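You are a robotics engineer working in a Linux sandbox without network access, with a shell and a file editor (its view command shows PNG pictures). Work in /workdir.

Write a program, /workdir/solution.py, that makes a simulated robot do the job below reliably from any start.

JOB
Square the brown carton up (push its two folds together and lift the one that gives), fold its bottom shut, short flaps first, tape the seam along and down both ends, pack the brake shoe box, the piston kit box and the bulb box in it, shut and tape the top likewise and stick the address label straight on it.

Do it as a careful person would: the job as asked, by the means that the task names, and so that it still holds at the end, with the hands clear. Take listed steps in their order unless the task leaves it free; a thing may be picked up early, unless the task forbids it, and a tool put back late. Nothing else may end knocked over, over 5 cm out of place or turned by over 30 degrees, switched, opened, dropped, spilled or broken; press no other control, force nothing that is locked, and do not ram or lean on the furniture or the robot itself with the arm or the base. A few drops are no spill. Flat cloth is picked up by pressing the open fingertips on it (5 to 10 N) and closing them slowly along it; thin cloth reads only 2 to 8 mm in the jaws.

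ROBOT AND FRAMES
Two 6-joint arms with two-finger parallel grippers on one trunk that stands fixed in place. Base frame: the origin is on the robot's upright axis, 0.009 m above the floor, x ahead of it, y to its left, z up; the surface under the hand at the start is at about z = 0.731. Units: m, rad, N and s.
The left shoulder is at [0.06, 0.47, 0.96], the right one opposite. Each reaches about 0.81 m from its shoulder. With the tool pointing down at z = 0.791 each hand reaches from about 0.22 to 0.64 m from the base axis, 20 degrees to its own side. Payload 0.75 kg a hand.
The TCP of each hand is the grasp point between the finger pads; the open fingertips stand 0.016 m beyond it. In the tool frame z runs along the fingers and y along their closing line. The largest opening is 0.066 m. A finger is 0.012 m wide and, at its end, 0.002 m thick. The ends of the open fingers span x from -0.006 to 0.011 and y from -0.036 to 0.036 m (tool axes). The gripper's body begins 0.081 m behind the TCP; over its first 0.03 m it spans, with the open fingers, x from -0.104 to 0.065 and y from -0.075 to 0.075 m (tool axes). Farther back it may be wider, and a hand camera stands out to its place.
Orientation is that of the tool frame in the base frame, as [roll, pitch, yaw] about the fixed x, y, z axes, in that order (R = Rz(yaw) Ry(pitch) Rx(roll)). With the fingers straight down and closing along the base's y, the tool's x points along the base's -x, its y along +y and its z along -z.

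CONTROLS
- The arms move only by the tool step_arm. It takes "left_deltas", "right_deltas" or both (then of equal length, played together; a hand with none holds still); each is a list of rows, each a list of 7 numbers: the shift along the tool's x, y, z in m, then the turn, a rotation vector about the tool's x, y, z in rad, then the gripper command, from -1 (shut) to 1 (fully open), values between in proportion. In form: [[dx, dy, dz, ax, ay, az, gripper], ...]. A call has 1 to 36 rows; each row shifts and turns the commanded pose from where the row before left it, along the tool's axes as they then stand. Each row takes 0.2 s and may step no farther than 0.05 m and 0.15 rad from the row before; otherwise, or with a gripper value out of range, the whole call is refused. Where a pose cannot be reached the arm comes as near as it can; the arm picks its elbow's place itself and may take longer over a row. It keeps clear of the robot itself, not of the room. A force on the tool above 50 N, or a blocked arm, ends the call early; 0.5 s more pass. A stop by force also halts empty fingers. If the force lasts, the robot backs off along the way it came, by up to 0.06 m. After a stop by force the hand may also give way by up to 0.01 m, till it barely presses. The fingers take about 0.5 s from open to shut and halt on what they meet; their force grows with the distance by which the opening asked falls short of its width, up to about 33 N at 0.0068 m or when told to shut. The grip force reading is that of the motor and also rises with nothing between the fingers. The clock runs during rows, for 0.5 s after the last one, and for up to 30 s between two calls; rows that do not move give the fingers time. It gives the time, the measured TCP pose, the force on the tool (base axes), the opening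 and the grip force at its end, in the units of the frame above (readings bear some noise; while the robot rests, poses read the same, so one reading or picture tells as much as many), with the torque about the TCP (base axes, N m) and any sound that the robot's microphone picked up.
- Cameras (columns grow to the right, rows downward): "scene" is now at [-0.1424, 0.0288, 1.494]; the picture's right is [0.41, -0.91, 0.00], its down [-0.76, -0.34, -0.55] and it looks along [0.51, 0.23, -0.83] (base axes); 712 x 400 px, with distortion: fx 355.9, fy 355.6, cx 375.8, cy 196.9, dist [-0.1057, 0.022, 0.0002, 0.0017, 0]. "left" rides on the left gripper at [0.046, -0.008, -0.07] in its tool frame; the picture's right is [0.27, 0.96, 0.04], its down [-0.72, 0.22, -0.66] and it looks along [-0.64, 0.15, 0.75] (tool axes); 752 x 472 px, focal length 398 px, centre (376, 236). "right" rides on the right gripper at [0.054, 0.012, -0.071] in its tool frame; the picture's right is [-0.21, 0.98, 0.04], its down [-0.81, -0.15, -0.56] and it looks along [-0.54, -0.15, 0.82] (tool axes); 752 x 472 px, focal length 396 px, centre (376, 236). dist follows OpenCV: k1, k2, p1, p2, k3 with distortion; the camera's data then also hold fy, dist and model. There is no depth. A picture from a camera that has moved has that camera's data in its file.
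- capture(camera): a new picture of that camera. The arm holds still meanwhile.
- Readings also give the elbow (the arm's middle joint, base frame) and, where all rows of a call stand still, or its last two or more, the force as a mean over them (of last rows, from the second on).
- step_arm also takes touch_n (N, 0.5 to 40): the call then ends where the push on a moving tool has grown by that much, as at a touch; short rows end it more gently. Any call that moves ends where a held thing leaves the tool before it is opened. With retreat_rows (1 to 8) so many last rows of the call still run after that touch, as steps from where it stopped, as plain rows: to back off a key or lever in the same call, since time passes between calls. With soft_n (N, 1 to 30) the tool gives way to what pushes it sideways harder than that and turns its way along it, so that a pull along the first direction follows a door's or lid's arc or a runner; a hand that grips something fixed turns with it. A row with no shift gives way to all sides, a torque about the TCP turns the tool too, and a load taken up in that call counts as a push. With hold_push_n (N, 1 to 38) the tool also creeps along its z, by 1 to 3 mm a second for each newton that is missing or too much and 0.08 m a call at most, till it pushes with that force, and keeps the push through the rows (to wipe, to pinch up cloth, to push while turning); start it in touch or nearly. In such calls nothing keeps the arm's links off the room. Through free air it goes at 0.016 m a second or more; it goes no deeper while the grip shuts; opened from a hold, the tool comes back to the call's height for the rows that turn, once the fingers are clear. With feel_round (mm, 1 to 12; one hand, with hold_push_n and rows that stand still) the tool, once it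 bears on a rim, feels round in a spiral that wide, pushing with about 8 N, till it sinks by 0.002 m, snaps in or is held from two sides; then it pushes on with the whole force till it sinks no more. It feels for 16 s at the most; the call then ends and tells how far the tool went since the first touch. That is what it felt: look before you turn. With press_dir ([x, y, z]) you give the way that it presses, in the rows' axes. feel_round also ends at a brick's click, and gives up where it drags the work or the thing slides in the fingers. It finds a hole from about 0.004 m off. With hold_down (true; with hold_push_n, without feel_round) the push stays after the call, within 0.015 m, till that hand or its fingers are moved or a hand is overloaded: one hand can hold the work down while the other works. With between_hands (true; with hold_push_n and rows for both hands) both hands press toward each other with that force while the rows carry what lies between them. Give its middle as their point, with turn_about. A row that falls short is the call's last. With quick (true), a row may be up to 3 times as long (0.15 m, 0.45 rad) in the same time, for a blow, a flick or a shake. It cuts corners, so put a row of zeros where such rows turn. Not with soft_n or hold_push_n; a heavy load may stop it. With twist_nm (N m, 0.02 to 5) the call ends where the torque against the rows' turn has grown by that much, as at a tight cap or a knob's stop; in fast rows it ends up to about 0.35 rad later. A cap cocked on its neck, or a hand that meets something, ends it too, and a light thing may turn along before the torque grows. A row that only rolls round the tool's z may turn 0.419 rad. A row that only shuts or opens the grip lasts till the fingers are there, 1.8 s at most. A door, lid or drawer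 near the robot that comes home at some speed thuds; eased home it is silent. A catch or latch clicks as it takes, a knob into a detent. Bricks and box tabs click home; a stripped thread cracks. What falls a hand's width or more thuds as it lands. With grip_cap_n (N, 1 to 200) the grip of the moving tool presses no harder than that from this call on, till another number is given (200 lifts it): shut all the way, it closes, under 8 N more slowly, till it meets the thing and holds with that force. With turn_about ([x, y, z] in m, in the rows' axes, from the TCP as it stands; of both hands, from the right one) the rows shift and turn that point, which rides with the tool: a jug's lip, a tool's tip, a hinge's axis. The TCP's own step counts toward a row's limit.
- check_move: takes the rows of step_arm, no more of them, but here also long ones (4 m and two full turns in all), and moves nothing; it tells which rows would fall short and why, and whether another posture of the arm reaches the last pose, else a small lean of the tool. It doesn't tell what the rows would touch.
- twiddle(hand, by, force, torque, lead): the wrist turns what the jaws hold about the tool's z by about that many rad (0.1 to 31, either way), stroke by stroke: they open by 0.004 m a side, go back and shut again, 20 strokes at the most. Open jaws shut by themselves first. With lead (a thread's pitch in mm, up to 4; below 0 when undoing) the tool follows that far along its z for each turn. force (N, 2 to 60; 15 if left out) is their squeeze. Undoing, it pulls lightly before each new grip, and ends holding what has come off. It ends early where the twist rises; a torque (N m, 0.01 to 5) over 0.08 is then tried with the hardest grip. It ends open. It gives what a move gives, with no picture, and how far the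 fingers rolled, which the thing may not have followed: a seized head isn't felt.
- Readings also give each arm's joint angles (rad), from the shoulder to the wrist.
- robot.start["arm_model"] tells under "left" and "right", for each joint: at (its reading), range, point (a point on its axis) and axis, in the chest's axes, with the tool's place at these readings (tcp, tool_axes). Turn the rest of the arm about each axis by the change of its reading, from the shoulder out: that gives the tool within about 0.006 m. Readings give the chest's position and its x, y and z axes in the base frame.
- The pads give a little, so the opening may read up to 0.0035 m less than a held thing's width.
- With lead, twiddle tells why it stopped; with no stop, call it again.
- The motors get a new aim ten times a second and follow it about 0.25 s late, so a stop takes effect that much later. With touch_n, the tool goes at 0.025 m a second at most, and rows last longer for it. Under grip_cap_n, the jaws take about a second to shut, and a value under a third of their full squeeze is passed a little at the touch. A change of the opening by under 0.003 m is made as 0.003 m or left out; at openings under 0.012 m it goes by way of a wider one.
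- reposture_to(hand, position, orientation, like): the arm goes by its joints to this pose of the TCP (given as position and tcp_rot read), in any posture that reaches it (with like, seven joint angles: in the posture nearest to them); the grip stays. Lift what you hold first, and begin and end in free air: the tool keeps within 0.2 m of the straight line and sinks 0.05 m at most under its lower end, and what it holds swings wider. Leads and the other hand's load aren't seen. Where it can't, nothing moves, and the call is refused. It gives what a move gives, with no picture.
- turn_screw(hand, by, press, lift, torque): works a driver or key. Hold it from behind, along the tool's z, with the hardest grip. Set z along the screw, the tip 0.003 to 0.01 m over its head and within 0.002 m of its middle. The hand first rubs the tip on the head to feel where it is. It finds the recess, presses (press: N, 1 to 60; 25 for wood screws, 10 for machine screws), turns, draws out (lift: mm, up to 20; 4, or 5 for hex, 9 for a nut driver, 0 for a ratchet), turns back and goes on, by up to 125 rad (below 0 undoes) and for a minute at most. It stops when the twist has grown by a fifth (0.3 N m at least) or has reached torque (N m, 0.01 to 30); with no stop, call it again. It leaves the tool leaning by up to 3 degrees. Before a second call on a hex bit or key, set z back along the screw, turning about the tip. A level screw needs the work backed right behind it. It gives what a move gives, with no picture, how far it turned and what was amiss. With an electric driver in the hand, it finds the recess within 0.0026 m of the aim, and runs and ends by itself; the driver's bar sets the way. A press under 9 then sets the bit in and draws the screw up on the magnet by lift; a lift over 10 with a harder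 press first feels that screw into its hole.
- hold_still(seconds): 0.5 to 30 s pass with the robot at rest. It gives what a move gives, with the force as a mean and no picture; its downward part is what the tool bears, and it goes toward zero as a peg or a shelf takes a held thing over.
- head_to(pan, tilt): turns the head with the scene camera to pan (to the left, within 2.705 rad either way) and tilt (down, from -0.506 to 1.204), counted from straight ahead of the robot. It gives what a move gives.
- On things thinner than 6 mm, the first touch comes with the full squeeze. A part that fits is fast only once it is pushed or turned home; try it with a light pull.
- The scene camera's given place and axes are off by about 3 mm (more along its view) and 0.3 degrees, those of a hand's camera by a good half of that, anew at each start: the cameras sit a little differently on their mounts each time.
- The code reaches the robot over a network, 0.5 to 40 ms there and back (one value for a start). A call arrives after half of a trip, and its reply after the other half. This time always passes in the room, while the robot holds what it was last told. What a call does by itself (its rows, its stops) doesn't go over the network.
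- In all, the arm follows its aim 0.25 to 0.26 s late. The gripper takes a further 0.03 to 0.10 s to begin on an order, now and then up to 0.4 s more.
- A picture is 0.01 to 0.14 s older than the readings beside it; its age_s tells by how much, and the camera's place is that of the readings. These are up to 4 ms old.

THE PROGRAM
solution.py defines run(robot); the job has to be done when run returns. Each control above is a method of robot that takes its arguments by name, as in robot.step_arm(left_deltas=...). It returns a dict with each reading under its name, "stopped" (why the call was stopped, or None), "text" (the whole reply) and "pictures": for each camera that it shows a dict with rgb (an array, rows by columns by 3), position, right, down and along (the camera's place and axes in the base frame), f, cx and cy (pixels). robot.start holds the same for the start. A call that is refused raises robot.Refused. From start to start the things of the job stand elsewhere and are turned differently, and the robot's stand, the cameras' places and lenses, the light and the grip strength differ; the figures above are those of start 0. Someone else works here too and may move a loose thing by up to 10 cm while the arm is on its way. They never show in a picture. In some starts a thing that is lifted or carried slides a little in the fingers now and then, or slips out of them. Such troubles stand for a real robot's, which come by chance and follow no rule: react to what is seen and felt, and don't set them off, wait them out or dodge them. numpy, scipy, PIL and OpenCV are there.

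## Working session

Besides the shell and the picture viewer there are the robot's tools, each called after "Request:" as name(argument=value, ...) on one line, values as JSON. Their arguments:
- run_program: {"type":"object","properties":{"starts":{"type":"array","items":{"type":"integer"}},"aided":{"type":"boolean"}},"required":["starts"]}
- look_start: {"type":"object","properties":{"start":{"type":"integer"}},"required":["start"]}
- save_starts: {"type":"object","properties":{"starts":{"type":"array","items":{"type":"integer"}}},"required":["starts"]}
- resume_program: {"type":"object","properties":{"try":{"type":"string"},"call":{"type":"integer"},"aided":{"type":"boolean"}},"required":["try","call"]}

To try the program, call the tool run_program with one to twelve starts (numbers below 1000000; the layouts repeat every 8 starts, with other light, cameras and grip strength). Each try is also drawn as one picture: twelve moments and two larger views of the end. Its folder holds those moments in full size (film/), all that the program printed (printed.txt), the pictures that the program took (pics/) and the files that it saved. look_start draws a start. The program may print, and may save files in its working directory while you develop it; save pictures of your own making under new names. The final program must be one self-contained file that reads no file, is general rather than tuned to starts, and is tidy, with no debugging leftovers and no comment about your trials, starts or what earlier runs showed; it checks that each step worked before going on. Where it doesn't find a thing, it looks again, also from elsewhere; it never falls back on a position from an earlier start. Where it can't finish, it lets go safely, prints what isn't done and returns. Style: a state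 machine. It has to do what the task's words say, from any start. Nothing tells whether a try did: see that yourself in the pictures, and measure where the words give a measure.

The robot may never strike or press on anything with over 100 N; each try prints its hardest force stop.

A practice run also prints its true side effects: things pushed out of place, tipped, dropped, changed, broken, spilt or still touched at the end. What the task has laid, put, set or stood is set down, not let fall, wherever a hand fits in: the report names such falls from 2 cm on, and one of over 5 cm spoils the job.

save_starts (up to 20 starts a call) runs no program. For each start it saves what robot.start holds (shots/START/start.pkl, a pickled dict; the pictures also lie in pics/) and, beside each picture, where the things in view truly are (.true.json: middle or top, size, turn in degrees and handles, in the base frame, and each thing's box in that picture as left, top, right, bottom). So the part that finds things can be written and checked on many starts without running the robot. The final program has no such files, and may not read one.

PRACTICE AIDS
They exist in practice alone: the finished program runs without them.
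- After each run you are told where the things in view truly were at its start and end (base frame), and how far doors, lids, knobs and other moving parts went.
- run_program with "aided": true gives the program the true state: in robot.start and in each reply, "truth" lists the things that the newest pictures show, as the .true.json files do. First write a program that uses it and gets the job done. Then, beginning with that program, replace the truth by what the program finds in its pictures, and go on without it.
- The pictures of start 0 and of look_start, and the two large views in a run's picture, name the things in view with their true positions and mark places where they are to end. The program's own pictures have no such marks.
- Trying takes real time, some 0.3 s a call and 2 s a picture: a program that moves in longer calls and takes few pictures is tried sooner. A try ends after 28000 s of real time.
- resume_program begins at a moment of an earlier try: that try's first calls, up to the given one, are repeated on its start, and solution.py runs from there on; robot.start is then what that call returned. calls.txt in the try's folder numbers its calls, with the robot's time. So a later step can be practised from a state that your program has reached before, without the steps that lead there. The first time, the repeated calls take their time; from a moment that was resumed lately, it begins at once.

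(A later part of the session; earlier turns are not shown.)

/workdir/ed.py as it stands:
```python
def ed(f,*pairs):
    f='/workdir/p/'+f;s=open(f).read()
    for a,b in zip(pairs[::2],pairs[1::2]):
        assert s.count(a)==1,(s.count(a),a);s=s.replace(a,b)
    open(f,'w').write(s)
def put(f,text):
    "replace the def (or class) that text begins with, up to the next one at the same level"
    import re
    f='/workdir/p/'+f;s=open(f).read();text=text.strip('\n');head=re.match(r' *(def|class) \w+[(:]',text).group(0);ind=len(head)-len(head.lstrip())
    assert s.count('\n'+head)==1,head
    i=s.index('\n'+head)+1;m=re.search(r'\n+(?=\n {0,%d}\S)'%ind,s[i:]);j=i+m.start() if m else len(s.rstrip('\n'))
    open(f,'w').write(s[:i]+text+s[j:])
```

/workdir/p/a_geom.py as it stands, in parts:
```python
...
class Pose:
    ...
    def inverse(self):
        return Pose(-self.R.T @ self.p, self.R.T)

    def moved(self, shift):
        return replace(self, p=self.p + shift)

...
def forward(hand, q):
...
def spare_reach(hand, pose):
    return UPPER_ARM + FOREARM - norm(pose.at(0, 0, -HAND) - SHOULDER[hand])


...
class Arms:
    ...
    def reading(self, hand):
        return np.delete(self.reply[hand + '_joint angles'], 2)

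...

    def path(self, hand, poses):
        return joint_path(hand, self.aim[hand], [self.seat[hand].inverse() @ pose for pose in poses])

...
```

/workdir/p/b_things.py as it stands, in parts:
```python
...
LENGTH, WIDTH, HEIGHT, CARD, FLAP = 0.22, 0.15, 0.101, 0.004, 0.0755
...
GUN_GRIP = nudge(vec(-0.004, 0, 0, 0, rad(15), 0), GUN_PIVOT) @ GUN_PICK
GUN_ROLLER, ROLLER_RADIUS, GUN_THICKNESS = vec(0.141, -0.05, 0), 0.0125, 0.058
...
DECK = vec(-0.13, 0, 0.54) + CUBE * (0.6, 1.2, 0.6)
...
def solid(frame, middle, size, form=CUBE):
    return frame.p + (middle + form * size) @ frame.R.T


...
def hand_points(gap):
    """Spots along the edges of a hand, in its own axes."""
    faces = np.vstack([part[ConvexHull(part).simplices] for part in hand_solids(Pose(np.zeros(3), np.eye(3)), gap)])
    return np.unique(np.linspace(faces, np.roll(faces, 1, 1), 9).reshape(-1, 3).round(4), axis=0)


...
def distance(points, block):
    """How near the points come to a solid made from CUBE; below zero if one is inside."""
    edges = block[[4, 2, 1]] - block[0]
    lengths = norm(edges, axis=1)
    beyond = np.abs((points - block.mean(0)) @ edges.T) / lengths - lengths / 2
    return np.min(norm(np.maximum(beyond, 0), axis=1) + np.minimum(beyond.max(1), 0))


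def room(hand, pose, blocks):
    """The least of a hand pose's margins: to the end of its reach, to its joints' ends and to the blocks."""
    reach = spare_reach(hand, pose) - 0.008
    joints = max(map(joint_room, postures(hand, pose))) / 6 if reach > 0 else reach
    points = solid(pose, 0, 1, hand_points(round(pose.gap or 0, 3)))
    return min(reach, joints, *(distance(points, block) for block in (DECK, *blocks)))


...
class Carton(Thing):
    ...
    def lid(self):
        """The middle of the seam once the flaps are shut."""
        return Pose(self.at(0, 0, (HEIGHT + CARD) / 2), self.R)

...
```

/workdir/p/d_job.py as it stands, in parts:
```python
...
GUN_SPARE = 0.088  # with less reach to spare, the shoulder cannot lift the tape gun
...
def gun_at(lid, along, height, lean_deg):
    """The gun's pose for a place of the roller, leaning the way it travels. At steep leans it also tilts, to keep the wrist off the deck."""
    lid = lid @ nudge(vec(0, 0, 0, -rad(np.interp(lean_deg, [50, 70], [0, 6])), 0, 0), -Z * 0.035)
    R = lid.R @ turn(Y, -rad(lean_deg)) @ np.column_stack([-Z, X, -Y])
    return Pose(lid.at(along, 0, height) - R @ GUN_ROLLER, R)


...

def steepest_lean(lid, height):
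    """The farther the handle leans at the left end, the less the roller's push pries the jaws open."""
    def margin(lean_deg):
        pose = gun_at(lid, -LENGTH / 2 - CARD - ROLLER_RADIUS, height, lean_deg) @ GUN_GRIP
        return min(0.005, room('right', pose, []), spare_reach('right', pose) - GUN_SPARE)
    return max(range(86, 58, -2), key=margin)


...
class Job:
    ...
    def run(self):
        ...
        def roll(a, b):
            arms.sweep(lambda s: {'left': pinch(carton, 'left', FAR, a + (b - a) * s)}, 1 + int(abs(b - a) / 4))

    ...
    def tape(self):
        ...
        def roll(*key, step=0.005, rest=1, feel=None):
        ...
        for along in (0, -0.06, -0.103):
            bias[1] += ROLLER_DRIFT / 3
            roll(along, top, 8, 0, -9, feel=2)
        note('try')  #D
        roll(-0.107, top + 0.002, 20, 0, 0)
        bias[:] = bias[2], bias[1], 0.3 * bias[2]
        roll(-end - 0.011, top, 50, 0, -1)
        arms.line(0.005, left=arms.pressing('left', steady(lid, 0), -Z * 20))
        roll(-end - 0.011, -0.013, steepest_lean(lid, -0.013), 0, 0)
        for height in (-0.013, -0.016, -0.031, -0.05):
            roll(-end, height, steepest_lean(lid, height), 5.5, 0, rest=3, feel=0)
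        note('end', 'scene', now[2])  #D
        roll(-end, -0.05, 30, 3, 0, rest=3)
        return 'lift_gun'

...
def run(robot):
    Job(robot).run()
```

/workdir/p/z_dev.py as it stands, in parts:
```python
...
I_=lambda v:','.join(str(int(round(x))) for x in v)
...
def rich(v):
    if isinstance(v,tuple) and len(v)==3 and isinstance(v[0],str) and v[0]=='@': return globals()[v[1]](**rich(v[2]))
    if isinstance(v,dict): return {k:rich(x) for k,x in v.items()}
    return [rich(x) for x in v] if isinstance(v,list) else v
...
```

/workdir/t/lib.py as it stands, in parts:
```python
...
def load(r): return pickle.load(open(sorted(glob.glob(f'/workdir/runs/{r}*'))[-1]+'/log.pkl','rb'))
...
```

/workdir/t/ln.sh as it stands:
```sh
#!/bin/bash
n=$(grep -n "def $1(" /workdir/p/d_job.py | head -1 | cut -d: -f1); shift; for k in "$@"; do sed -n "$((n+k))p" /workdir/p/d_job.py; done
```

View /workdir/runs/132_start56/film.png

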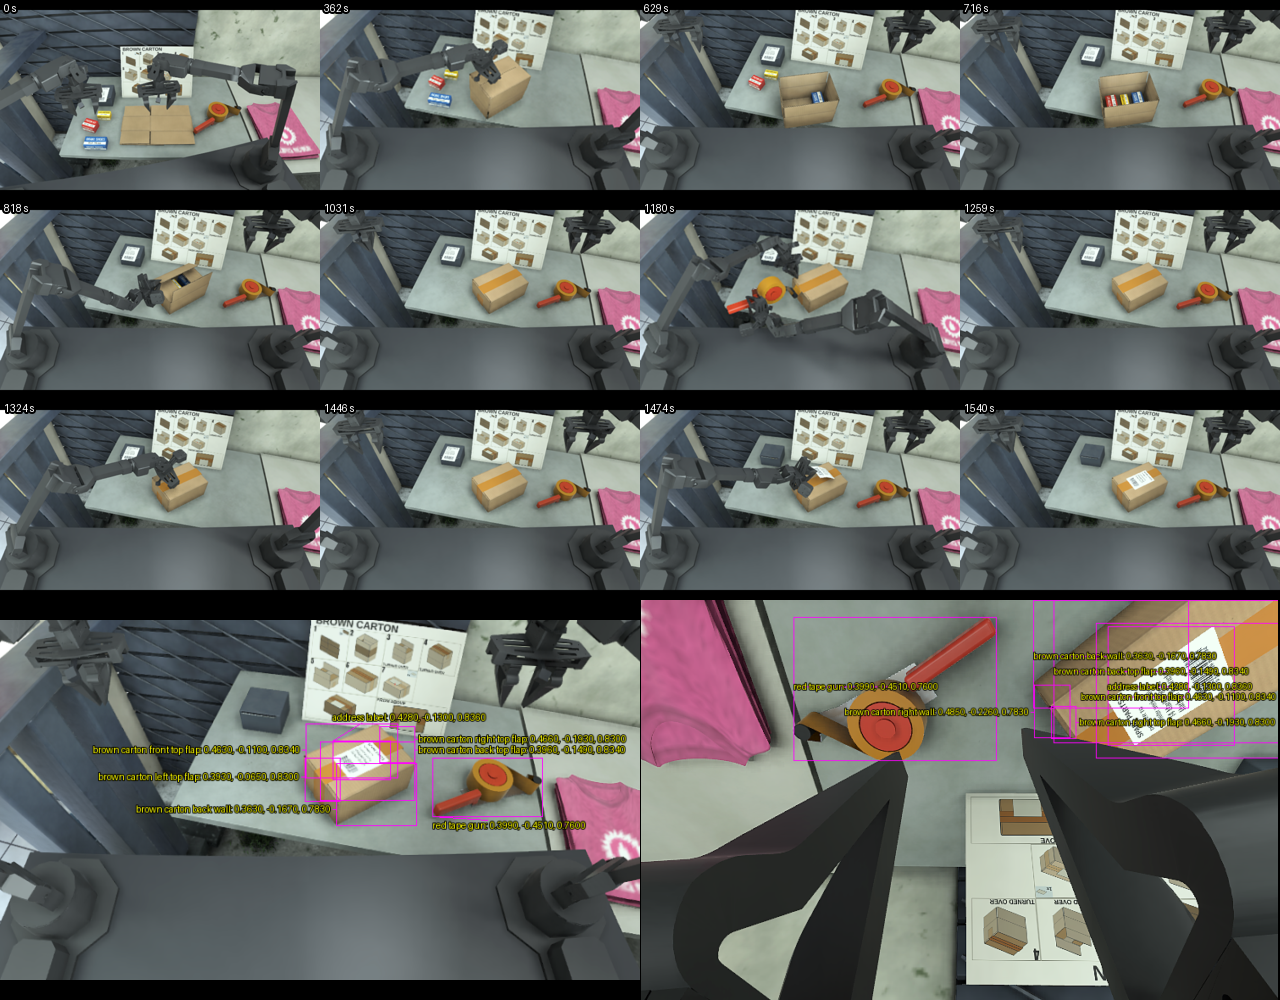

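```bash
cd /workdir && sed -n 1,75p p/b_things.py; cat t/jt.py; sed -n 1,60p p/z_dev.py
```

```text
# ---------------------------------------------------------------- the things, as sets of convex solids

LENGTH, WIDTH, HEIGHT, CARD, FLAP = 0.22, 0.15, 0.101, 0.004, 0.0755
NEAR, RIGHT, FAR, LEFT = range(4)
LYING, STANDING, UPRIGHT = WIDTH / 2 + CARD, HEIGHT / 2 + FLAP, (HEIGHT + CARD) / 2

GUN_PIVOT, GUN_PICK = vec(-0.06, -0.017, 0), Pose(vec(-0.063, -0.017, -0.014), np.diag([1.0, -1, -1]))
GUN_GRIP = nudge(vec(-0.004, 0, 0, 0, rad(15), 0), GUN_PIVOT) @ GUN_PICK
GUN_ROLLER, ROLLER_RADIUS, GUN_THICKNESS = vec(0.141, -0.05, 0), 0.0125, 0.058
GUN_BALANCE, GUN_WEIGHT = vec(0.035, 0.01, 0), 3.5

LABEL_LENGTH, LABEL_WIDTH, FEEDER_HEIGHT = 0.114, 0.076, 0.0755

BROWN, ORANGE, BRIGHT, WHITE = vec(1, 0, -1), vec(0.5, -0.2, -0.3), vec(0.1, 0.1, 0.1), vec(-0.2, 0, 0.45)
BLUE, RED, YELLOW = vec(-0.6, 0, 0.6), vec(0.6, -0.9, 0.3), vec(0, 0.6, -0.6)
Kind = namedtuple('Kind', 'colour least_tint size squeeze')
BOXES = {'brake shoe box': Kind(BLUE, 0.02, vec(0.115, 0.055, 0.042), 9), 'piston kit box': Kind(RED, 0.09, vec(0.075, 0.055, 0.045), 7.5),
         'bulb box': Kind(YELLOW, 0.1, vec(0.075, 0.038, 0.038), 5.5)}

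CUBE = np.array([(x, y, z) for x in (-0.5, 0.5) for y in (-0.5, 0.5) for z in (-0.5, 0.5)])
HANDLE = np.vstack([CUBE * (vec(0.1205, 0.0148, 0.026) + axis * 0.007) for axis in (X, Y, Z)])
DECK = vec(-0.13, 0, 0.54) + CUBE * (0.6, 1.2, 0.6)
DRUM = np.array([level(angle) / 2 + Z * z for angle in np.arange(24) * np.pi / 12 for z in (-0.5, 0.5)])
FINGER = np.array([(x, y, z) for z, xs, thickness in ((16, (-4, 11), 2), (-30, (-17, 24), 20), (-52, (-25, 30), 24), (-79, (-17, 24), 24))
                   for x in xs for y in (0, thickness)]) / 1000
MOTOR = np.array([(x, y, z) for x, z in ((-100, -98), (-117, -126), (-74, -146), (-38, -140), (-38, -120)) for y in (-25, 25)]) / 1000


def solid(frame, middle, size, form=CUBE):
    return frame.p + (middle + form * size) @ frame.R.T


def hand_solids(pose, gap):
    fingers = [solid(pose, Y * side * gap / 2, (1, side, 1), FINGER) for side in (-1, 1)]
    return fingers + [solid(pose, (0.004, 0, -0.092), (0.041, 0.15, 0.025)), solid(pose, (0.045, 0, -0.084), (0.041, 0.042, 0.022)),
                      solid(pose, 0, 1, MOTOR), solid(pose, (-0.005, 0, -0.165), (0.066, 0.06, 0.14))]


@cache
def hand_points(gap):
    """Spots along the edges of a hand, in its own axes."""
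    faces = np.vstack([part[ConvexHull(part).simplices] for part in hand_solids(Pose(np.zeros(3), np.eye(3)), gap)])
    return np.unique(np.linspace(faces, np.roll(faces, 1, 1), 9).reshape(-1, 3).round(4), axis=0)


def arm_solids(hand, q, gap):
    base = turn(Z, SIDE[hand] * q[0])
    upper = Pose(SHOULDER[hand], base @ turn(Y, q[1] + ELBOW_CRANK))
    lower = Pose(upper.at(0, 0, UPPER_ARM), base @ turn(Y, q[1] + q[2]))
    return hand_solids(forward(hand, q), gap) + [solid(link, Z * 0.14, (0.07, 0.08, 0.36)) for link in (lower, upper)]


def distance(points, block):
    """How near the points come to a solid made from CUBE; below zero if one is inside."""
    edges = block[[4, 2, 1]] - block[0]
    lengths = norm(edges, axis=1)
    beyond = np.abs((points - block.mean(0)) @ edges.T) / lengths - lengths / 2
    return np.min(norm(np.maximum(beyond, 0), axis=1) + np.minimum(beyond.max(1), 0))


def room(hand, pose, blocks):
    """The least of a hand pose's margins: to the end of its reach, to its joints' ends and to the blocks."""
    reach = spare_reach(hand, pose) - 0.008
    joints = max(map(joint_room, postures(hand, pose))) / 6 if reach > 0 else reach
    points = solid(pose, 0, 1, hand_points(round(pose.gap or 0, 3)))
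    return min(reach, joints, *(distance(points, block) for block in (DECK, *blocks)))


def roomiest(hand, poses, blocks, enough=0.008):
    """The first of the poses that has enough room, or else the one with the most."""
    return max(poses, key=lambda pose: min(room(hand, pose, blocks), enough))


@dataclass
class Thing:
# jt.py run hand a b : joint lag (commanded - reading) by call
exec(open('/workdir/t/h.py').read())
r,h,a,b=sys.argv[1:5]
for n,st,d,rep in pickle.load(open(rundir(r)+'/saves.pkl','rb'))[1]:
    if int(a)<=n<=int(b) and h+'_position' in rep:
        q=np.delete(rep[h+'_joint angles'],2);print(n,st[:7],'*' if d[h][4] else ' ','q',I_(deg(q)),'lag',I_(1000*(d[h][1]-q)),'p',I_(vec(*rep[h+'_position'])*1000),'F',I_(rep[h+'_force']),'T',I_(vec(*rep[h+'_wrist_torque'])*100),'w%.1f'%(rep[h+'_gripper_width']*1000),'g%.0f'%rep[h+'_gripper_force'])
import pickle, base64, traceback, time, zlib
np.set_printoptions(precision=4,suppress=True,linewidth=200)
DEVOFF={0:[[0.32,0,-0.45,-0.54,1.11,-2.83],[-1.31,-0.1,-0.1,3.11,0.6,-1.52]],3:[[0.56,-0.14,0.57,-0.97,-1.76,-2.38],[0.9,-0.33,0.94,-0.86,-3.14,3.08]]}
def log(*a):
    with open('log.txt','a') as f: print(*a,file=f)
I_=lambda v:','.join(str(int(round(x))) for x in v)
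class Spy:
    def __init__(s,robot): s.r=robot;s.start=robot.start;s.Refused=robot.Refused;s.n=DEV['call'];s.shots=[];s.T={};s.seen={};s.moved=set();s.saves=[];s.trace=[];s.job=None;s.snd=[]
    def __getattr__(s,name):
        def f(**k):
            r=getattr(s.r,name)(**k);s.n+=1
            if name=='capture':
                a=s.job.arms;p=dict(r['pictures'][k['camera']]);p['rgb']=cv2.imencode('.png',p['rgb'])[1].ravel()
                s.shots.append(dict(cam=k['camera'],tag=s.job.state,pic=p,off=dict(a.offset),seat=plain(a.seat),err=dict(s.job.eyes.mount_error),job=plain({k:v for k,v in s.job.__dict__.items() if k not in('arms','eyes')}),r={k:v for k,v in {**a.reply,**r}.items() if k not in('pictures','truth')},truth=r.get('truth'),n=s.n))
                s.seen={t['name'].replace('brown carton ',''):t for t in r.get('truth') or []};s.T.update(s.seen)
            else:
                s.moved|={h for h in HANDS if h+'_deltas' in k}
                s.trace.append((s.n,s.job.state,{h:(s.job.arms.aim[h]-s.job.arms.offset[h],s.job.arms.command(h),s.job.arms.lead[h],0,h+'_deltas' in k) for h in HANDS},{k:v for k,v in r.items() if k not in('pictures','truth')}))
                if r.get('stopped'): log('  STOP',s.n,r['stopped'])
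                s.snd+=[l[7:] for l in r['text'].split('\n') if l.startswith('heard')]
                ex=[l for l in r['text'].split('\n') if not any(k in l for k in('time_s','_position','tcp_rot','_force','mean force','torque:','gripper_w','joint angles','elbow:','chest','head pan','joints allow','stops so','stopped in','heard'))]
                if ex and name!='check_move': log('  note',s.n,ex)
            return r
        return f
def note(tag='',cam='scene',*more):
    a=SPY.job.arms;T=SPY.seen if cam=='' else {}
    if cam and DEV['pics']: SPY.capture(camera=cam);SPY.shots[-1]['tag']=tag;T=SPY.seen
    log(' ',f'[{len(SPY.shots)-1}]' if cam is not None else '',tag,*[f"{h[0]}({I_(a.pose(h).p*1000)}) lag({I_(a.lag(h)*1000)}) F({I_(a.reply[h+'_force'])}) w{a.width(h)*1000:.0f}" for h in HANDS if h in SPY.moved],'|',
        *['sq%.0f'%(180-t['now'] if 'back' in n else t['now']) for n,t in T.items() if 'wall' in n][:1],*sorted(f"{''.join(w[0] for w in n.split()[1::-1])}{t['now']:.0f}" for n,t in T.items() if 'flap' in n and abs(t['now'])>1.5 and not(SPY.job.upright and 'bottom' in n and t['now']>88)),
        *[f"{n[:3]}({I_(vec(*T[n]['centre'])*1000)}){T[n].get('yaw',0):.0f}/{T[n].get('tilt','')}" for n in DEV['watch'] if n in T],*pivot(T),*SPY.snd,*more);SPY.moved=set();SPY.snd=[]
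def pivot(T):
    a=SPY.job.arms;t=T.get('red tape gun')
    if t and a.load['right'][1]:
        h=(a.pose('right')@GUN_GRIP.inverse()).R.T@(vec(*t['centre'])-vec(*t['handles'][0]));yield 'droop%.0f'%deg(np.arctan2(-h[2],h[0]))
def seen(g,f,share,*more):
    SPY.shots[-1].update(guess=plain(g),found=plain(f),tag='look '+f.name)
    note(f"look {f.name[:5]}({I_([*f.p*1000,deg(heading(f.R[:,0]))])}) by({I_([*(f.p-g.p)[:2]*1000,deg(wrap(heading(f.R[:,0])-heading(g.R[:,0])))])}) {I_(deg(np.ravel(f.shape)))} {share:.2f}",'',*more)
TAPE=[]
def gunrel(job):
    SPY.capture(camera='scene');SPY.shots.pop();T=SPY.seen;t=T.get('red tape gun');R=job.carton.lid().R
    if not t or 'brown carton' not in T: return ''
    c=vec(*T['brown carton']['centre']);g=job.arms.pose('right')@GUN_GRIP.inverse()
    return f"c{np.round((c-job.carton.p)@R*1000,1)} g{np.round((vec(*t['centre'])-c)@R*1000,1)} h{np.round((vec(*t['handles'][0])-c)@R*1000,1)} tq{job.arms.reply['right_wrist_torque']@R[:,1]:.2f}"
def checkpoint(job):
    if TAPE: log('  roll',*TAPE);TAPE.clear()
    d={k:v for k,v in job.__dict__.items() if k not in('arms','eyes')}
    SPY.saves.append((job.state,SPY.n,pickle.dumps((plain(d),plain({k:v for k,v in job.arms.__dict__.items() if k not in('robot','reply')}),plain({k:v for k,v in job.eyes.__dict__.items() if k not in('robot','arms')}),SPY.T)),{k:v for k,v in job.arms.reply.items() if k!='pictures'}))
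    log(f"== {len(SPY.saves)-1} {job.state} call {SPY.n} t={job.arms.reply['time_s']:.0f}")
    if len(SPY.saves)>DEV['count'] or sum(job.troubles.values())>DEV['troubles'] or (len(SPY.saves)>1 and job.state==DEV['stop']): raise KeyboardInterrupt
def plain(v):
    if hasattr(v,'__dataclass_fields__'): return ('@',type(v).__name__,plain(v.__dict__))
    if isinstance(v,dict): return {k:plain(x) for k,x in v.items()}
    return [plain(x) for x in v] if isinstance(v,list) else v
def rich(v):
    if isinstance(v,tuple) and len(v)==3 and isinstance(v[0],str) and v[0]=='@': return globals()[v[1]](**rich(v[2]))
    if isinstance(v,dict): return {k:rich(x) for k,x in v.items()}
    return [rich(x) for x in v] if isinstance(v,list) else v
def run(robot):
    global SPY
    SPY=Spy(robot);job=SPY.job=Job(SPY)
```

```bash
cd /workdir && cat > t/dk.py <<'E'
# dk.py run... : deck distance of aim / command / reading during the last tape calls
exec(open('/workdir/t/h.py').read())
import glob
for r in sys.argv[1:]:
  for d_ in sorted(glob.glob('/workdir/runs/'+r+'*')):
    tr=pickle.load(open(d_+'/saves.pkl','rb'))[1]
    out=[];groups=[]
    for n,st,d,rep in tr:
        if st=='tape' and d['right'][4]: out.append((n,d,rep))
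        elif st!='tape' and out: groups.append(out);out=[]
    for g in groups[1:]:
        s=[]
        for n,d,rep in g[-7:]:
            f=lambda q:1000*distance(solid(forward('right',q),0,1,hand_points(0)),DECK)
            s.append('%d/%d/%d%s'%(f(d['right'][0]),f(d['right'][1]),f(np.delete(rep['right_joint angles'],2)),'!'*('out of reach' in rep['text'])))
        print(d_[-7:],g[-1][0],*s)
E
python3 t/dk.py 132; grep -h " end " runs/132_*/log.txt | sed -E 's/.*\|//' | tr '\n' ' '
```

```text
start51 487 126/132/134 128/135/127 83/94/82 8/17/8 25/51/18 31/56/13 33/41/7
start51 583 82/94/81 6/16/6 24/49/20 29/55/22 33/39/27 20/45/21 54/78/57
start52 518 99/108/98 7/20/6 21/52/21 28/58/24 32/59/26 22/26/20 65/88/68
start56 494 79/91/77 -11/-5/-8! 4/23/-8! 1/5/-6! 2/5/-1! 0/5/0 47/70/48
start56 598 81/91/80 -3/-2/-3! 5/17/-1! 2/9/1! 1/14/-1 0/23/0 47/70/49
start56 700 83/92/80 3/4/2! 15/29/8 12/32/12 2/8/1 1/31/2 47/71/48
start57 503 100/112/98 6/19/3 10/51/9 14/49/9 19/55/14 22/55/17 70/93/71
start58 523 83/95/81 -1/10/0 14/41/14 21/47/11 22/25/10 12/17/11 53/76/55
start59 513 77/89/75 0/12/-2 12/43/10 20/49/10 22/26/12 20/34/15 54/78/58
start60 495 98/109/95 5/17/3 13/49/13 22/54/15 23/54/16 25/47/18 66/88/67
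start61 501 91/103/90 1/14/0 4/44/5 3/42/5 8/45/7 6/27/5 63/85/65
start62 495 75/88/74 -12/-1/-6 3/27/4 9/32/3 11/14/0 6/13/0 50/74/52
start63 497 218/222/219 220/225/223 221/228/225 237/246/236 204/214/203 187/188/186 183/198/185
start63 591 80/92/79 1/13/0 10/45/6 14/43/3 15/42/5 10/38/6 49/72/52
 82  62  86  68  82  72  72  72  86  66  82  68  82  62  86  66  86  64  84  70  82  64 
```

```bash
cd /workdir && cat t/wf.py; sed -n 75,175p p/b_things.py | grep -n "class Gun" -A22; python3 t/wf.py 132 | cut -c1-260
```

```text
exec(open('/workdir/t/h.py').read())
# wall forces: for each tape pass, force along u and torque about w at both walls
for r in sorted(sum((glob.glob(f'/workdir/runs/{a}*') for a in sys.argv[1:]),[])):
    sv,tr=pickle.load(open(r+'/saves.pkl','rb'));res=[l for l in open(r+'/log.txt') if l.startswith('  tape')];k2=0
    for k,s in enumerate(sv[:-1]):
        if s[0]!='tape' or sv[k+1][0]!='lift_gun': continue
        J=rich(pickle.loads(sv[k+1][2])[0]);R=J['carton'].R;T=[t[3] for t in tr if s[1]<t[0]<=sv[k+1][1] and t[2]['right'][4]]
        f=lambda p:f"{p['right_force']@R[:,0]:.0f}/{100*(p['right_wrist_torque']@R[:,1]):.0f}/{p['right_gripper_width']*1e4:.0f}"
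        ok=''.join('+' if max(map(int,l.split()[1].split(',')))<85 else '-' for l in res[k2:k2+3]);k2+=3
        print(r[-2:],'top' if J['upright'] else 'bot',f"g{T[0]['right_gripper_force']:.0f}",ok[2:],*map(f,T[1:6]),'|',ok[1:2],*map(f,T[-7:-1]))
51 bot g21 + -4/-37/189 9/-21/189 9/-36/189 8/-42/189 9/-51/189 | + 10/37/186 11/38/186 -13/48/189 -17/60/191 -5/55/191 -9/58/193
51 top g21 + -4/-28/189 7/-43/191 7/-65/193 -0/-76/205 9/-111/223 | + 9/37/186 11/47/186 -12/48/186 -13/61/193 -4/62/205 -11/62/209
52 bot g21 + -3/-36/187 9/-25/187 12/-35/187 9/-48/189 10/-50/189 | + 8/36/187 9/38/187 -11/36/187 -15/52/191 -5/55/191 -6/55/191
52 top g21 + -4/-23/187 8/-44/189 6/-61/193 1/-84/203 7/-112/222 | + 8/35/186 9/45/186 -9/33/186 -12/59/191 -13/66/195 -5/58/203
56 bot g29 + -3/-38/196 7/-29/196 12/-33/196 10/-38/196 9/-42/196 | + 11/41/194 13/36/194 -14/38/194 -19/50/194 -9/46/194 -8/51/194
56 top g29 + -5/-17/194 7/-38/194 9/-48/194 1/-86/194 3/-83/194 | - 10/38/194 13/40/194 -5/39/194 -2/38/194 -4/43/194 -3/35/194
56 top g29 + -4/-19/196 8/-44/196 9/-54/196 1/-88/196 3/-77/196 | - 10/43/196 12/38/196 11/40/196 -5/34/196 -13/31/196 -15/48/196
56 top g29 + -4/-17/196 8/-40/196 10/-60/196 2/-94/196 2/-87/196 | + 11/40/196 13/36/196 -14/35/196 -17/55/196 -7/55/196 -15/67/196
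57 bot g33 + -4/-36/189 8/-21/189 11/-30/189 11/-40/189 11/-43/189 | + 10/32/189 11/45/185 -14/50/185 -17/53/185 -7/55/185 -7/56/185
57 top g33 + -6/-22/198 8/-34/198 10/-60/198 1/-87/198 -1/-64/198 | + 10/35/198 11/37/198 -11/36/198 -17/63/198 -14/60/198 -15/76/198
58 bot g32 + -4/-35/194 10/-15/194 12/-27/194 12/-48/194 10/-44/194 | + 9/37/194 10/41/194 -14/49/194 -17/56/194 -5/47/194 -8/52/194
58 top g33 + -3/-31/198 7/-44/198 10/-59/198 0/-86/198 1/-83/198 | + 11/35/198 12/43/198 -11/50/198 -16/63/198 -9/75/198 -7/82/198
59 bot g22 + -2/-34/190 9/-20/190 10/-32/190 9/-42/190 11/-42/190 | + 8/33/189 9/40/189 -13/47/190 -17/61/191 -8/49/191 -8/58/191
59 top g22 + -3/-25/188 8/-56/188 9/-71/189 0/-78/191 1/-74/192 | + 8/42/186 9/39/186 -12/35/186 -15/64/188 -6/70/191 -9/80/197
60 bot g33 + -3/-39/186 11/-24/186 9/-50/186 10/-52/186 10/-57/186 | + 8/36/186 9/43/186 -15/62/186 -7/45/186 -3/48/186 -6/44/186
60 top g33 + -4/-35/194 8/-47/194 9/-70/194 0/-87/194 1/-84/194 | + 8/39/194 10/38/194 -9/38/194 -14/56/194 -13/68/194 -13/86/194
61 bot g30 + -4/-37/195 9/-26/195 10/-33/195 10/-44/195 11/-43/195 | + 9/43/195 9/39/195 -12/37/195 -15/48/195 -6/51/195 -7/45/195
61 top g30 + -6/-24/191 7/-41/191 10/-68/191 -0/-97/191 1/-73/191 | + 9/39/191 10/44/191 -13/42/191 -15/69/191 -15/72/191 -10/79/191
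62 bot g33 + -2/-41/194 8/-21/194 10/-34/194 9/-41/194 9/-39/194 | + 10/37/194 12/42/194 -17/38/194 -17/61/194 -8/47/194 -7/47/194
62 top g33 + -3/-29/198 7/-33/198 10/-62/198 1/-69/198 1/-62/198 | + 8/46/198 12/13/198 -10/35/198 -15/52/198 -7/60/198 -7/70/194
63 bot g34 + -2/-32/187 7/-22/187 11/-40/187 10/-51/187 9/-55/187 | + 9/40/185 10/37/185 -13/42/185 -16/51/185 -6/50/187 -8/55/187
63 top g33 + -4/-15/182 8/-51/185 8/-72/185 1/-95/185 2/-74/185 | + 8/43/182 10/43/182 -12/55/185 -16/76/187 -16/78/187 -15/85/190
```

```bash
cd /workdir && python3 t/jt.py 132_start51 right 480 488; sed -n 200,212p runs/132_start51/log.txt | cut -c1-330; echo; python3 t/jt.py 132_start63 right 488 498; sed -n 208,222p runs/132_start63/log.txt | cut -c1-400
```

```text
480 tape * q 63,22,111,34,-61,-36 lag 7,12,-14,5,2,6 p 398,-15,1050 F -2,-7,8 T -29,11,14 w18.4 g21
481 tape * q 68,25,105,36,-58,-50 lag 2,-7,-24,-6,-1,-15 p 370,29,1047 F -4,-9,-2 T 35,-13,-4 w18.4 g20
482 tape * q 78,40,86,44,-53,-87 lag 5,-10,-26,-2,0,-30 p 300,141,995 F -2,-12,-1 T 47,-1,-9 w18.6 g21
483 tape   q 78,40,86,44,-53,-87 lag 5,-10,-26,-2,0,-30 p 300,141,995 F -2,-12,0 T 50,-1,-6 w18.6 g21
484 tape * q 81,54,71,52,-43,-115 lag 3,-12,-23,-1,0,-36 p 278,193,899 F -2,-13,0 T 50,4,-10 w18.6 g20
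485 tape * q 79,54,75,50,-44,-114 lag -12,-89,-9,-4,-10,-29 p 290,178,882 F 3,23,-17 T 41,45,9 w18.9 g21
486 tape * q 79,54,78,48,-45,-109 lag -17,-119,-9,-1,-11,-42 p 294,166,864 F 4,30,-25 T 54,46,8 w21.2 g21
487 tape * q 78,54,80,47,-45,-105 lag -25,-83,12,-40,-49,15 p 294,158,856 F -1,-7,0 T 44,-7,-4 w21.6 g21
488 tape   q 78,54,80,47,-45,-105 lag -25,-83,12,-43,-51,15 p 294,158,855 F -1,-8,0 T 42,-7,-7 w21.6 g21
  aside -1 0.41
  aside -2 0.39
  aside -2 0.43
  aside 0 0.43
  [110] hold l(431,8,852) lag(-2,6,-31) F(3,2,28) w0 r(472,-153,1060) lag(-1,2,-13) F(-5,-5,6) w18 | rip
  [110] try r(389,-13,1061) lag(-1,3,-16) F(-2,-7,8) w18 |
  STOP 487 stopped in row 3 (right hand): the arm was blocked; the commanded pose is now the measured one
  [110] TROUBLE stopped in row 3 (right hand): the arm was blocked; the commanded pose is now the measured one l(431,8,852) lag(0,0,0) F(2,-1,2) w0 r(288,161,867) lag(0,0,0) F(0,2,-5) w22 | rip
  roll 146,-41>1,-5,-2 126,-43>-4,-5,-1r 126,-36>-6,-6,-4 126,-18>-9,-4,-6! 124,13>-5,-3,-9!r 124,22>-2,-2,-8! 130,32>-1,-1,0 103,32>-2,-3,0 101,12>0,3,-3r 88,20>0,5,-2 86,12>1,4,-2r 75,12>4,6,-3 50,12>4,8,-3r 0,12>6,11,-3r -60,12>6,13,-2rr -103,12>7,13,-2rr -107,14>0,12,-3 -138,12>-1,13,-5 -138,-13>-2,16,-2 -126,-13>8,15,-12 -1
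== 34 recover call 489 t=989
== 35 check_place call 514 t=1050
  [111] look carto(419,-110,784,-57) by(0,-1,1) 89,81,89,84,88,90 0.98 l(330,350,1122) lag(0,0,-2) F(6,-2,3) w66 r(330,-350,1120) lag(0,0,0) F(2,0,-6) w34 | sq90 tb90 tf90 tl90 tr90 bro(477,-70,785)-58/90 snap
== 36 hold_flaps call 515 t=1050

488 tape * q 4,46,112,-17,-78,66 lag 35,-50,5,-16,-6,53 p 614,-378,882 F 13,-7,-11 T -79,-58,-6 w17.5 g33
489 tape * q 3,46,111,-19,-76,69 lag 13,-52,-9,-6,-5,65 p 617,-377,880 F 2,-5,-11 T -63,-95,8 w17.5 g33
490 tape * q 2,47,110,-20,-75,75 lag 16,-15,-6,-2,1,54 p 622,-384,868 F -1,-4,0 T -64,-76,10 w17.5 g33
491 tape * q 2,47,109,-20,-74,80 lag 12,-3,-5,-4,4,77 p 625,-386,866 F -11,-5,6 T -86,-94,4 w18.5 g33
492 tape * q 2,46,110,-19,-72,87 lag 26,-38,5,-9,5,99 p 627,-391,866 F 7,-9,-8 T -114,-116,50 w19.8 g33
493 tape * q 5,27,117,-21,-67,59 lag 4,-50,-5,8,-5,7 p 604,-362,1000 F 9,0,-10 T -16,-20,1 w17.0 g32
494 tape * q 29,10,125,-7,-61,1 lag 3,-50,-5,2,-2,-15 p 498,-200,1086 F 9,2,-10 T 29,-26,7 w16.8 g33
496 tape * q 29,15,125,-7,-65,-2 lag 9,-12,-1,0,-11,25 p 502,-199,1054 F 3,-2,2 T -36,-9,2 w16.8 g33
497 tape * q 31,14,125,-4,-65,-5 lag 18,-53,-15,-2,-7,51 p 499,-192,1062 F 4,-4,-12 T -72,-67,10 w17.0 g33
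498 recover * q 11,20,123,-18,-69,36 lag -6,-13,-17,-5,-9,12 p 561,-313,1032 F -8,0,0 T -20,17,-10 w16.8 g33
   around r(431,-459,748) lag(1,0,-1) F(-4,-2,13) w34 |
== 37 right_gun call 471 t=959
  [105] look carto(421,-117,785,-57) by(-2,0,0) 90,90,91,98,90,90 0.96 r(399,-522,1052) lag(-1,0,-4) F(0,-1,-9) w19 | sq89 tb90 tf90 tl90 tr90 bro(487,-76,785)-58/90 droop58
  [105] beside r(459,-251,983) lag(0,1,-1) F(13,2,-4) w18 |
  [105] righted r(457,-250,998) lag(-2,0,0) F(-5,-2,-1) w18 |
== 38 tape call 483 t=984
  [106] look carto(421,-117,785,-57) by(0,0,0) 90,90,91,101,90,90 0.96 r(648,-474,1385) lag(-1,0,1) F(3,-1,-5) w18 | sq89 tb90 tf90 tl90 tr90 bro(487,-76,785)-58/90 droop3
  aside -9 0.36
  aside -4 0.41
  [108] TROUBLE the roller has caught on the carton r(507,-201,1059) lag(-5,7,0) F(4,-4,-12) w17 |
  roll 146,-41>0,10,-3 126,-43>11,13,-1r 126,-36>11,10,-6 126,-22>12,10,-7sr 126,-8>11,12,-7r 124,21>15,13,-7r 130,32>13,10,1 103,32>5,10,0 101,12>17,9,-12r 88,20>27,15,-13r
== 39 recover call 497 t=1013
== 40 check_place call 522 t=1068
  [109] look carto(417,-116,785,-57) by(-4,1,0) 90,81,89,84,88,90 0.99 l(330,350,1121) lag(0,0,-1) F(7,-4,4) w66 r(330,-350,1120) lag(0,0,0) F(1,-1,-5) w34 | sq89 tb90 tf90 tl90 tr90 bro(484,-74,785)-58/90 snap
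== 41 hold_flaps call 523 t=1068
```

```bash
cd /workdir && sed -n 99,116p runs/132_start59/log.txt | sed -E 's/ F\([^)]*\)//g' | cut -c1-200; echo; sed -n 118,133p runs/132_start52/log.txt | sed -E 's/ F\([^)]*\)//g' | cut -c1-200; sed -n 8,16p runs/132_start63/log.txt | sed -E 's/ F\([^)]*\)//g' | cut -c1-200
```

```text
  [61] look carto(353,-42,784,-100) by(-45,37,-13) 90,111,96,87,90,4 0.91 l(329,352,1121) lag(1,-2,-1) w43 r(328,-349,1120) lag(2,-1,0) w43 | sq90 br90 bro(419,-53,785)-100/90
== 17 pick_box call 289 t=605
  [62] look brake(310,264,732,-76) by(0,0,0) 62 0.94 | sq90 bro(419,-53,785)-100/90
  [63] look pisto(396,316,732,-76) by(0,0,0) 62 0.96 | sq90 bro(419,-53,785)-100/90
  [64] look bulb (473,275,732,-91) by(0,0,0) 62 0.95 | sq90 bro(419,-53,785)-100/90
room 0.001 (1, 0, 0.044, 0.012, 70)
  [65] look brake(311,264,732,-77) by(0,0,0) 62 0.87 l(296,322,865) lag(0,-1,-1) w43 | sq90 bro(419,-53,785)-100/90 confirm
  [66] look brake(331,254,732,103) by(20,-11,180) 61 0.33 l(312,264,814) lag(-1,-1,-1) w66 | sq90 bro(419,-53,785)-100/90 confirm
  [66] TROUBLE the brake shoe box has moved |
== 18 recover call 296 t=612
== 19 check_box call 308 t=632
  [68] look carto(353,-41,784,-100) by(0,0,0) 90,0,1,4,1,90 0.93 l(329,351,1120) lag(1,-1,0) w66 r(329,-351,1120) lag(1,1,0) w43 | sq90 bro(419,-53,785)-100/90
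  inside brake shoe box -0.07669766
== 20 pick_box call 310 t=632
  [69] look brake(342,205,732,-76) by(31,-59,1) 60 0.95 | sq90 bro(419,-53,785)-100/90
  [70] look pisto(396,316,732,-76) by(0,0,0) 61 0.95 | sq90 bro(419,-53,785)-100/90
  [71] look bulb (473,275,732,-91) by(0,0,0) 62 0.95 | sq90 bro(419,-53,785)-100/90
room 0.001 (1, 0, 0.044, 0.012, 70)

== 20 pick_box call 308 t=624
  [70] look bulb (512,169,745,94) by(0,0,0) 60 0.99 | sq90 bro(395,-57,798)-90/90
  [71] look pisto(576,69,745,46) by(0,0,1) 58 0.98 | sq90 bro(395,-57,798)-90/90
room 0.001 (1, 0, 0.036, 0.016, 65)
  [72] look bulb (505,174,745,94) by(-6,5,0) 59 0.97 l(506,250,861) lag(0,0,-1) w66 | sq90 bro(395,-57,798)-90/90 confirm
  [73] look bulb (502,180,745,-66) by(-4,6,-160) 47 0.45 l(503,193,813) lag(1,0,1) w55 | sq90 bro(395,-57,798)-90/90 confirm
  [73] TROUBLE the bulb box has moved |
== 21 recover call 314 t=631
== 22 check_box call 326 t=652
  [75] look carto(318,-59,797,-90) by(0,0,0) 90,0,1,2,1,90 0.94 l(331,348,1121) lag(-1,2,-1) w66 r(330,-351,1121) lag(0,1,-1) w43 | sq90 bro(395,-57,798)-90/90
  inside bulb box 0.04325468
== 23 pick_box call 328 t=652
  [76] look bulb (498,247,745,98) by(-7,73,4) 59 0.99 | sq90 bro(395,-57,798)-90/90
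  [77] look pisto(576,69,745,47) by(0,0,0) 58 0.98 | sq90 bro(395,-57,798)-90/90
room 0.001 (1, 0, 0.036, 0.016, 65)
  [78] look bulb (492,252,745,95) by(-7,5,-3) 59 0.98 l(487,328,860) lag(0,1,0) w66 | sq90 bro(395,-57,798)-90/90 confirm
== 1 square call 45 t=74
  [22] look carto(430,-174,739,-104) by(0,0,0) 2,1,0,0,1,1 0.98 | sq2
{'left': (0, 0.053), 'right': (-0.01, 0.036)} 0.06999999999999999 18
  [23] look carto(430,-174,739,-104) by(0,0,0) 2,2,0,0,1,2 0.98 l(478,19,832) lag(-1,0,-2) w53 r(374,-365,825) lag(0,0,1) w36 | sq2 confirm
  given 0.0536
  [23] TROUBLE the fingers have slipped off a fold l(446,-15,751) lag(-3,6,-9) w53 r(375,-337,788) lag(1,-1,1) w36 |
== 2 recover call 57 t=98
== 3 check_square call 69 t=123
  [24] look carto(415,-209,739,-98) by(-15,-35,6) 2,2,0,0,3,2 0.97 l(330,351,1120) lag(0,-1,0) w66 r(330,-349,1120) lag(0,-1,0) w36 | sq2
```

```bash
cd /workdir && cat > /tmp/e.py <<'E'
from ed import *
ed('d_job.py','''def steepest_lean(lid, height):
    """The farther the handle leans at the left end, the less the roller's push pries the jaws open."""
    def margin(lean_deg):
        pose = gun_at(lid, -LENGTH / 2 - CARD - ROLLER_RADIUS, height, lean_deg) @ GUN_GRIP
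        return min(0.005, room('right', pose, []), spare_reach('right', pose) - GUN_SPARE)
''','''def steepest_lean(lid, height, misreading):
    """The farther the handle leans at the left end, the less the roller's push pries the jaws open."""
    def margin(lean_deg):
        pose = gun_at(lid, -LENGTH / 2 - CARD - ROLLER_RADIUS, height, lean_deg) @ GUN_GRIP
        off_deck = [room('right', hand.moved(-lid.R[:, 0] * 0.017), []) for hand in (pose, pose @ misreading)]
        return min(0.005, *off_deck, spare_reach('right', pose) - GUN_SPARE)
''',
'''        roll(-end - 0.011, -0.013, steepest_lean(lid, -0.013), 0, 0)
''','''        misreading = arms.misreading('right')
        roll(-end - 0.011, -0.013, steepest_lean(lid, -0.013, misreading), 0, 0)
''',
'steepest_lean(lid, height), 5.5','steepest_lean(lid, height, misreading), 5.5')
ed('a_geom.py','''    def path(self, hand, poses):
''','''    def misreading(self, hand):
        """Where the robot takes its hand to be, in the axes of the hand."""
        return self.pose(hand).inverse() @ forward(hand, self.reading(hand))

    def path(self, hand, poses):
''')
E
python3 - < /tmp/e.py; grep -n steepest_lean p/*.py t/dry3.py; ./mk2 -q -t 6; cat > t/sl.py <<'E'
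exec(open('/workdir/t/h.py').read())
for r in sorted(glob.glob('/workdir/runs/132*')):
    sv,tr=pickle.load(open(r+'/saves.pkl','rb'))
    for k,s in enumerate(sv[:-1]):
        if s[0]!='tape' or sv[k+1][0]!='lift_gun': continue
        S=pickle.loads(sv[k+1][2]);J=rich(S[0]);A=rich(S[1])
        rep=[t[3] for t in tr if s[1]<t[0]<=sv[k+1][1] and t[2]['right'][4]][-7];q=np.delete(rep['right_joint angles'],2)
        m=(A['seat']['right']@forward('right',q+A['offset']['right'])).inverse()@forward('right',q)
        print(r[-2:],J['upright'],I_(m.p*1000),[steepest_lean(J['carton'].lid(),h,m) for h in (-.013,-.031,-.05)])
E
python3 t/sl.py
```

```text
p/d_job.py:84:def steepest_lean(lid, height, misreading):
p/d_job.py:661:        roll(-end - 0.011, -0.013, steepest_lean(lid, -0.013, misreading), 0, 0)
p/d_job.py:663:            roll(-end, height, steepest_lean(lid, height, misreading), 5.5, 0, rest=3, feel=0)
built 1870 lines
51 False 9,7,3 [86, 86, 82]
51 True 11,6,3 [72, 66, 60]
52 False 8,-5,-5 [86, 86, 86]
52 True 9,-7,-5 [76, 72, 66]
56 False -19,8,-5 [86, 86, 80]
56 True -19,10,-5 [70, 64, 60]
56 True -19,10,-5 [72, 66, 60]
56 True -19,10,-5 [72, 66, 62]
57 False 11,-12,-4 [86, 86, 86]
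57 True 11,-13,-4 [78, 72, 66]
58 False 1,2,0 [86, 86, 82]
58 True 1,2,0 [74, 68, 62]
59 False 7,7,2 [86, 86, 82]
59 True 9,7,3 [72, 66, 60]
60 False 8,-6,-2 [86, 86, 86]
60 True 9,-7,-2 [76, 72, 66]
61 False -17,10,-3 [86, 86, 84]
61 True -18,12,-3 [72, 66, 60]
62 False -16,17,-6 [86, 86, 80]
62 True -14,18,-6 [70, 64, 60]
63 False -9,7,-4 [86, 86, 80]
63 True -9,7,-4 [70, 64, 60]
```

```bash
cd /workdir && sed -n 74,400p p/b_things.py
```

```text
@dataclass
class Thing:
    p: np.ndarray
    R: np.ndarray
    shape: np.ndarray = 0.0
    name: str = ''
    at = Pose.at
    surround, print_size, likeness, turn_deg = 13, 0, 0.55, 45
    spread = (0.02, 0.02, 0, 0.2)

    def varied(self, change):
        """The thing shifted by change[:3], turned by change[3] and reshaped by the rest."""
        return replace(self, p=self.p + change[:3], R=turn(Z, change[3]) @ self.R, shape=self.shape + change[4:] if len(change) > 4 else self.shape)

    def near(self, other, within, within_deg):
        return norm(self.p - other.p) < within and self.R[:, 0] @ other.R[:, 0] > cos(rad(within_deg))

    def blocks(self):
        """The room that the hands keep out of."""
        return self.solids()


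@dataclass
class Carton(Thing):
    """p is the tube's middle; R has x along the long walls and z toward the end that is worked on.

    shape holds the angle between the walls, those of the four flaps at that end and that of the other end's near flap."""
    name: str = 'carton'
    colour = BROWN
    spread = (0.02, 0.02, 0, 0.2, 0.1, 0.15, 0.15, 0.15, 0.15, 0.04)

    def wall(self, side):
        """The middle of a wall, with x along it and y inward."""
        along = (X, level(self.shape[0]), -X, -level(self.shape[0]))
        R = self.R @ turn(Z, heading(along[side]))
        return Pose(self.p + self.R @ along[side - 1] * (WIDTH, LENGTH)[side % 2] / 2 - R[:, 1] * CARD / 2, R)

    def flap(self, side, angle, end=1):
        """The middle of a flap's crease, with z along the flap as it stands at that angle."""
        wall = self.wall(side)
        return Pose(wall.at(0, 0, end * (HEIGHT / 2 - CARD * (side % 2))), wall.R @ turn(X, -end * angle))

    def varied(self, change):
        """As the angle between the walls changes, the near wall stays where it is."""
        moved, reshaped = super().varied(change[:4]), super().varied(change)
        return replace(reshaped, p=reshaped.p + moved.wall(NEAR).p - reshaped.wall(NEAR).p)

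    def flap_deg(self, side):
        return deg(self.shape[1 + side])

    def folded(self, *flaps_deg):
        return replace(self, shape=vec(self.shape[0], *rad(flaps_deg), self.shape[5]))

    def corners(self):
        """Its corners as they bear on the table: each flap either straight or shut."""
        return np.vstack(replace(self, shape=vec(self.shape[0], *np.pi / 2 * (self.shape[1:] > 1))).solids())

    def sprung_back(self):
        return self.folded(*np.minimum(deg(self.shape[1:5]), (48, 88, 0.55 * self.flap_deg(FAR) if self.flap_deg(FAR) > 60 else 50, 88)))

    def lid(self):
        """The middle of the seam once the flaps are shut."""
        return Pose(self.at(0, 0, (HEIGHT + CARD) / 2), self.R)

    def solids(self):
        panels = []
        for side, length in enumerate((LENGTH, WIDTH) * 2):
            panels.append(solid(self.wall(side), 0, (length, CARD, HEIGHT - 2 * CARD * (side % 2))))
            for end, angle in ((1, self.shape[1 + side]), (-1, np.pi / 2 if self.shape[5] > 1 else self.shape[5] * (side == NEAR))):
                panels.append(solid(self.flap(side, angle, end), Z * end * FLAP / 2, (length - 0.0063, CARD, FLAP)))
        return panels

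    def blocks(self):
        corners = (np.vstack(self.solids()) - self.p) @ self.R
        return [solid(self, (corners.max(0) + corners.min(0)) / 2, np.ptp(corners, axis=0))]


class Box(Thing):
    """p is the middle of its foot; shape is its size over the usual one."""
    surround, likeness, turn_deg = 7, 0.72, 90
    spread = (0.01, 0.01, 0, 0.2, 0.04)

    @property
    def colour(self):
        return BOXES[self.name].colour

    @property
    def size(self):
        return BOXES[self.name].size * self.shape

    @property
    def hold(self):
        """The fingertips' distance from its end and top and the hand's dip with which both fit in the carton and it hangs level."""
        return (0.044, 0.012, 70) if self.size[0] > 0.1 else (0.036, 0.016, 65)

    def solids(self):
        return [solid(self, Z * self.size[2] / 2, self.size)]

    def patches(self, eye):
        """How much colour its parts add: its top and its front bear white letters and a white band."""
        parts = [(1, (0, 0, 0.5), (1, 1, 1)), (-1, (0, -0.2, 1), (1, 0.38, 0)), (-0.3, (0, 0.23, 1), (0.88, 0.26, 0))]
        if (eye - self.p) @ self.R[:, 1] < -self.size[1] / 2:
            parts += [(-1, (0, -0.5, 0.3), (1, 0, 0.38)), (-0.3, (0, -0.5, 0.73), (0.88, 0, 0.26))]
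        return [(shade, solid(self, 0.98 * self.size * middle, 0.98 * self.size * size)) for shade, middle, size in parts]


@dataclass
class Gun(Thing):
    """Lies on its side, with x from the handle toward the roller."""
    name: str = 'tape gun'
    colour, likeness, turn_deg = ORANGE, 0.65, 180

    def solids(self):
        return [solid(self, (-0.088, -0.017, 0), 1, HANDLE), solid(self, (0.036, 0.0105, 0.001), (0.107, 0.107, 0.048), DRUM)]

    def blocks(self):
        parts = (-0.088, -0.017, 0.13, 0.022), (0.036, 0.01, 0.106, 0.07), (0.036, 0.01, 0.07, 0.106), (0.11, -0.03, 0.085, 0.065)
        return [solid(self, (x, y, 0), (length, width, GUN_THICKNESS)) for x, y, length, width in parts]


def swivel(angle):
    return nudge(vec(0, 0, 0, 0, angle, 0), GUN_PIVOT)


@dataclass
class Label(Thing):
    """x runs along it, away from the end that hangs over the feeder."""
    name: str = 'label'
    colour, surround, print_size = BRIGHT, 61, 0.008

    def solids(self):
        return [solid(self, 0, (LABEL_LENGTH, LABEL_WIDTH, 0))]

    def blocks(self):
        parts = (0.0265, 0.118, 0.12, FEEDER_HEIGHT), (0, LABEL_LENGTH, LABEL_WIDTH, 0.022)
        return [solid(self, (x, 0, -size[2] / 2), size) for x, *size in parts]


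class LaidLabel(Label):
    colour = WHITE
```

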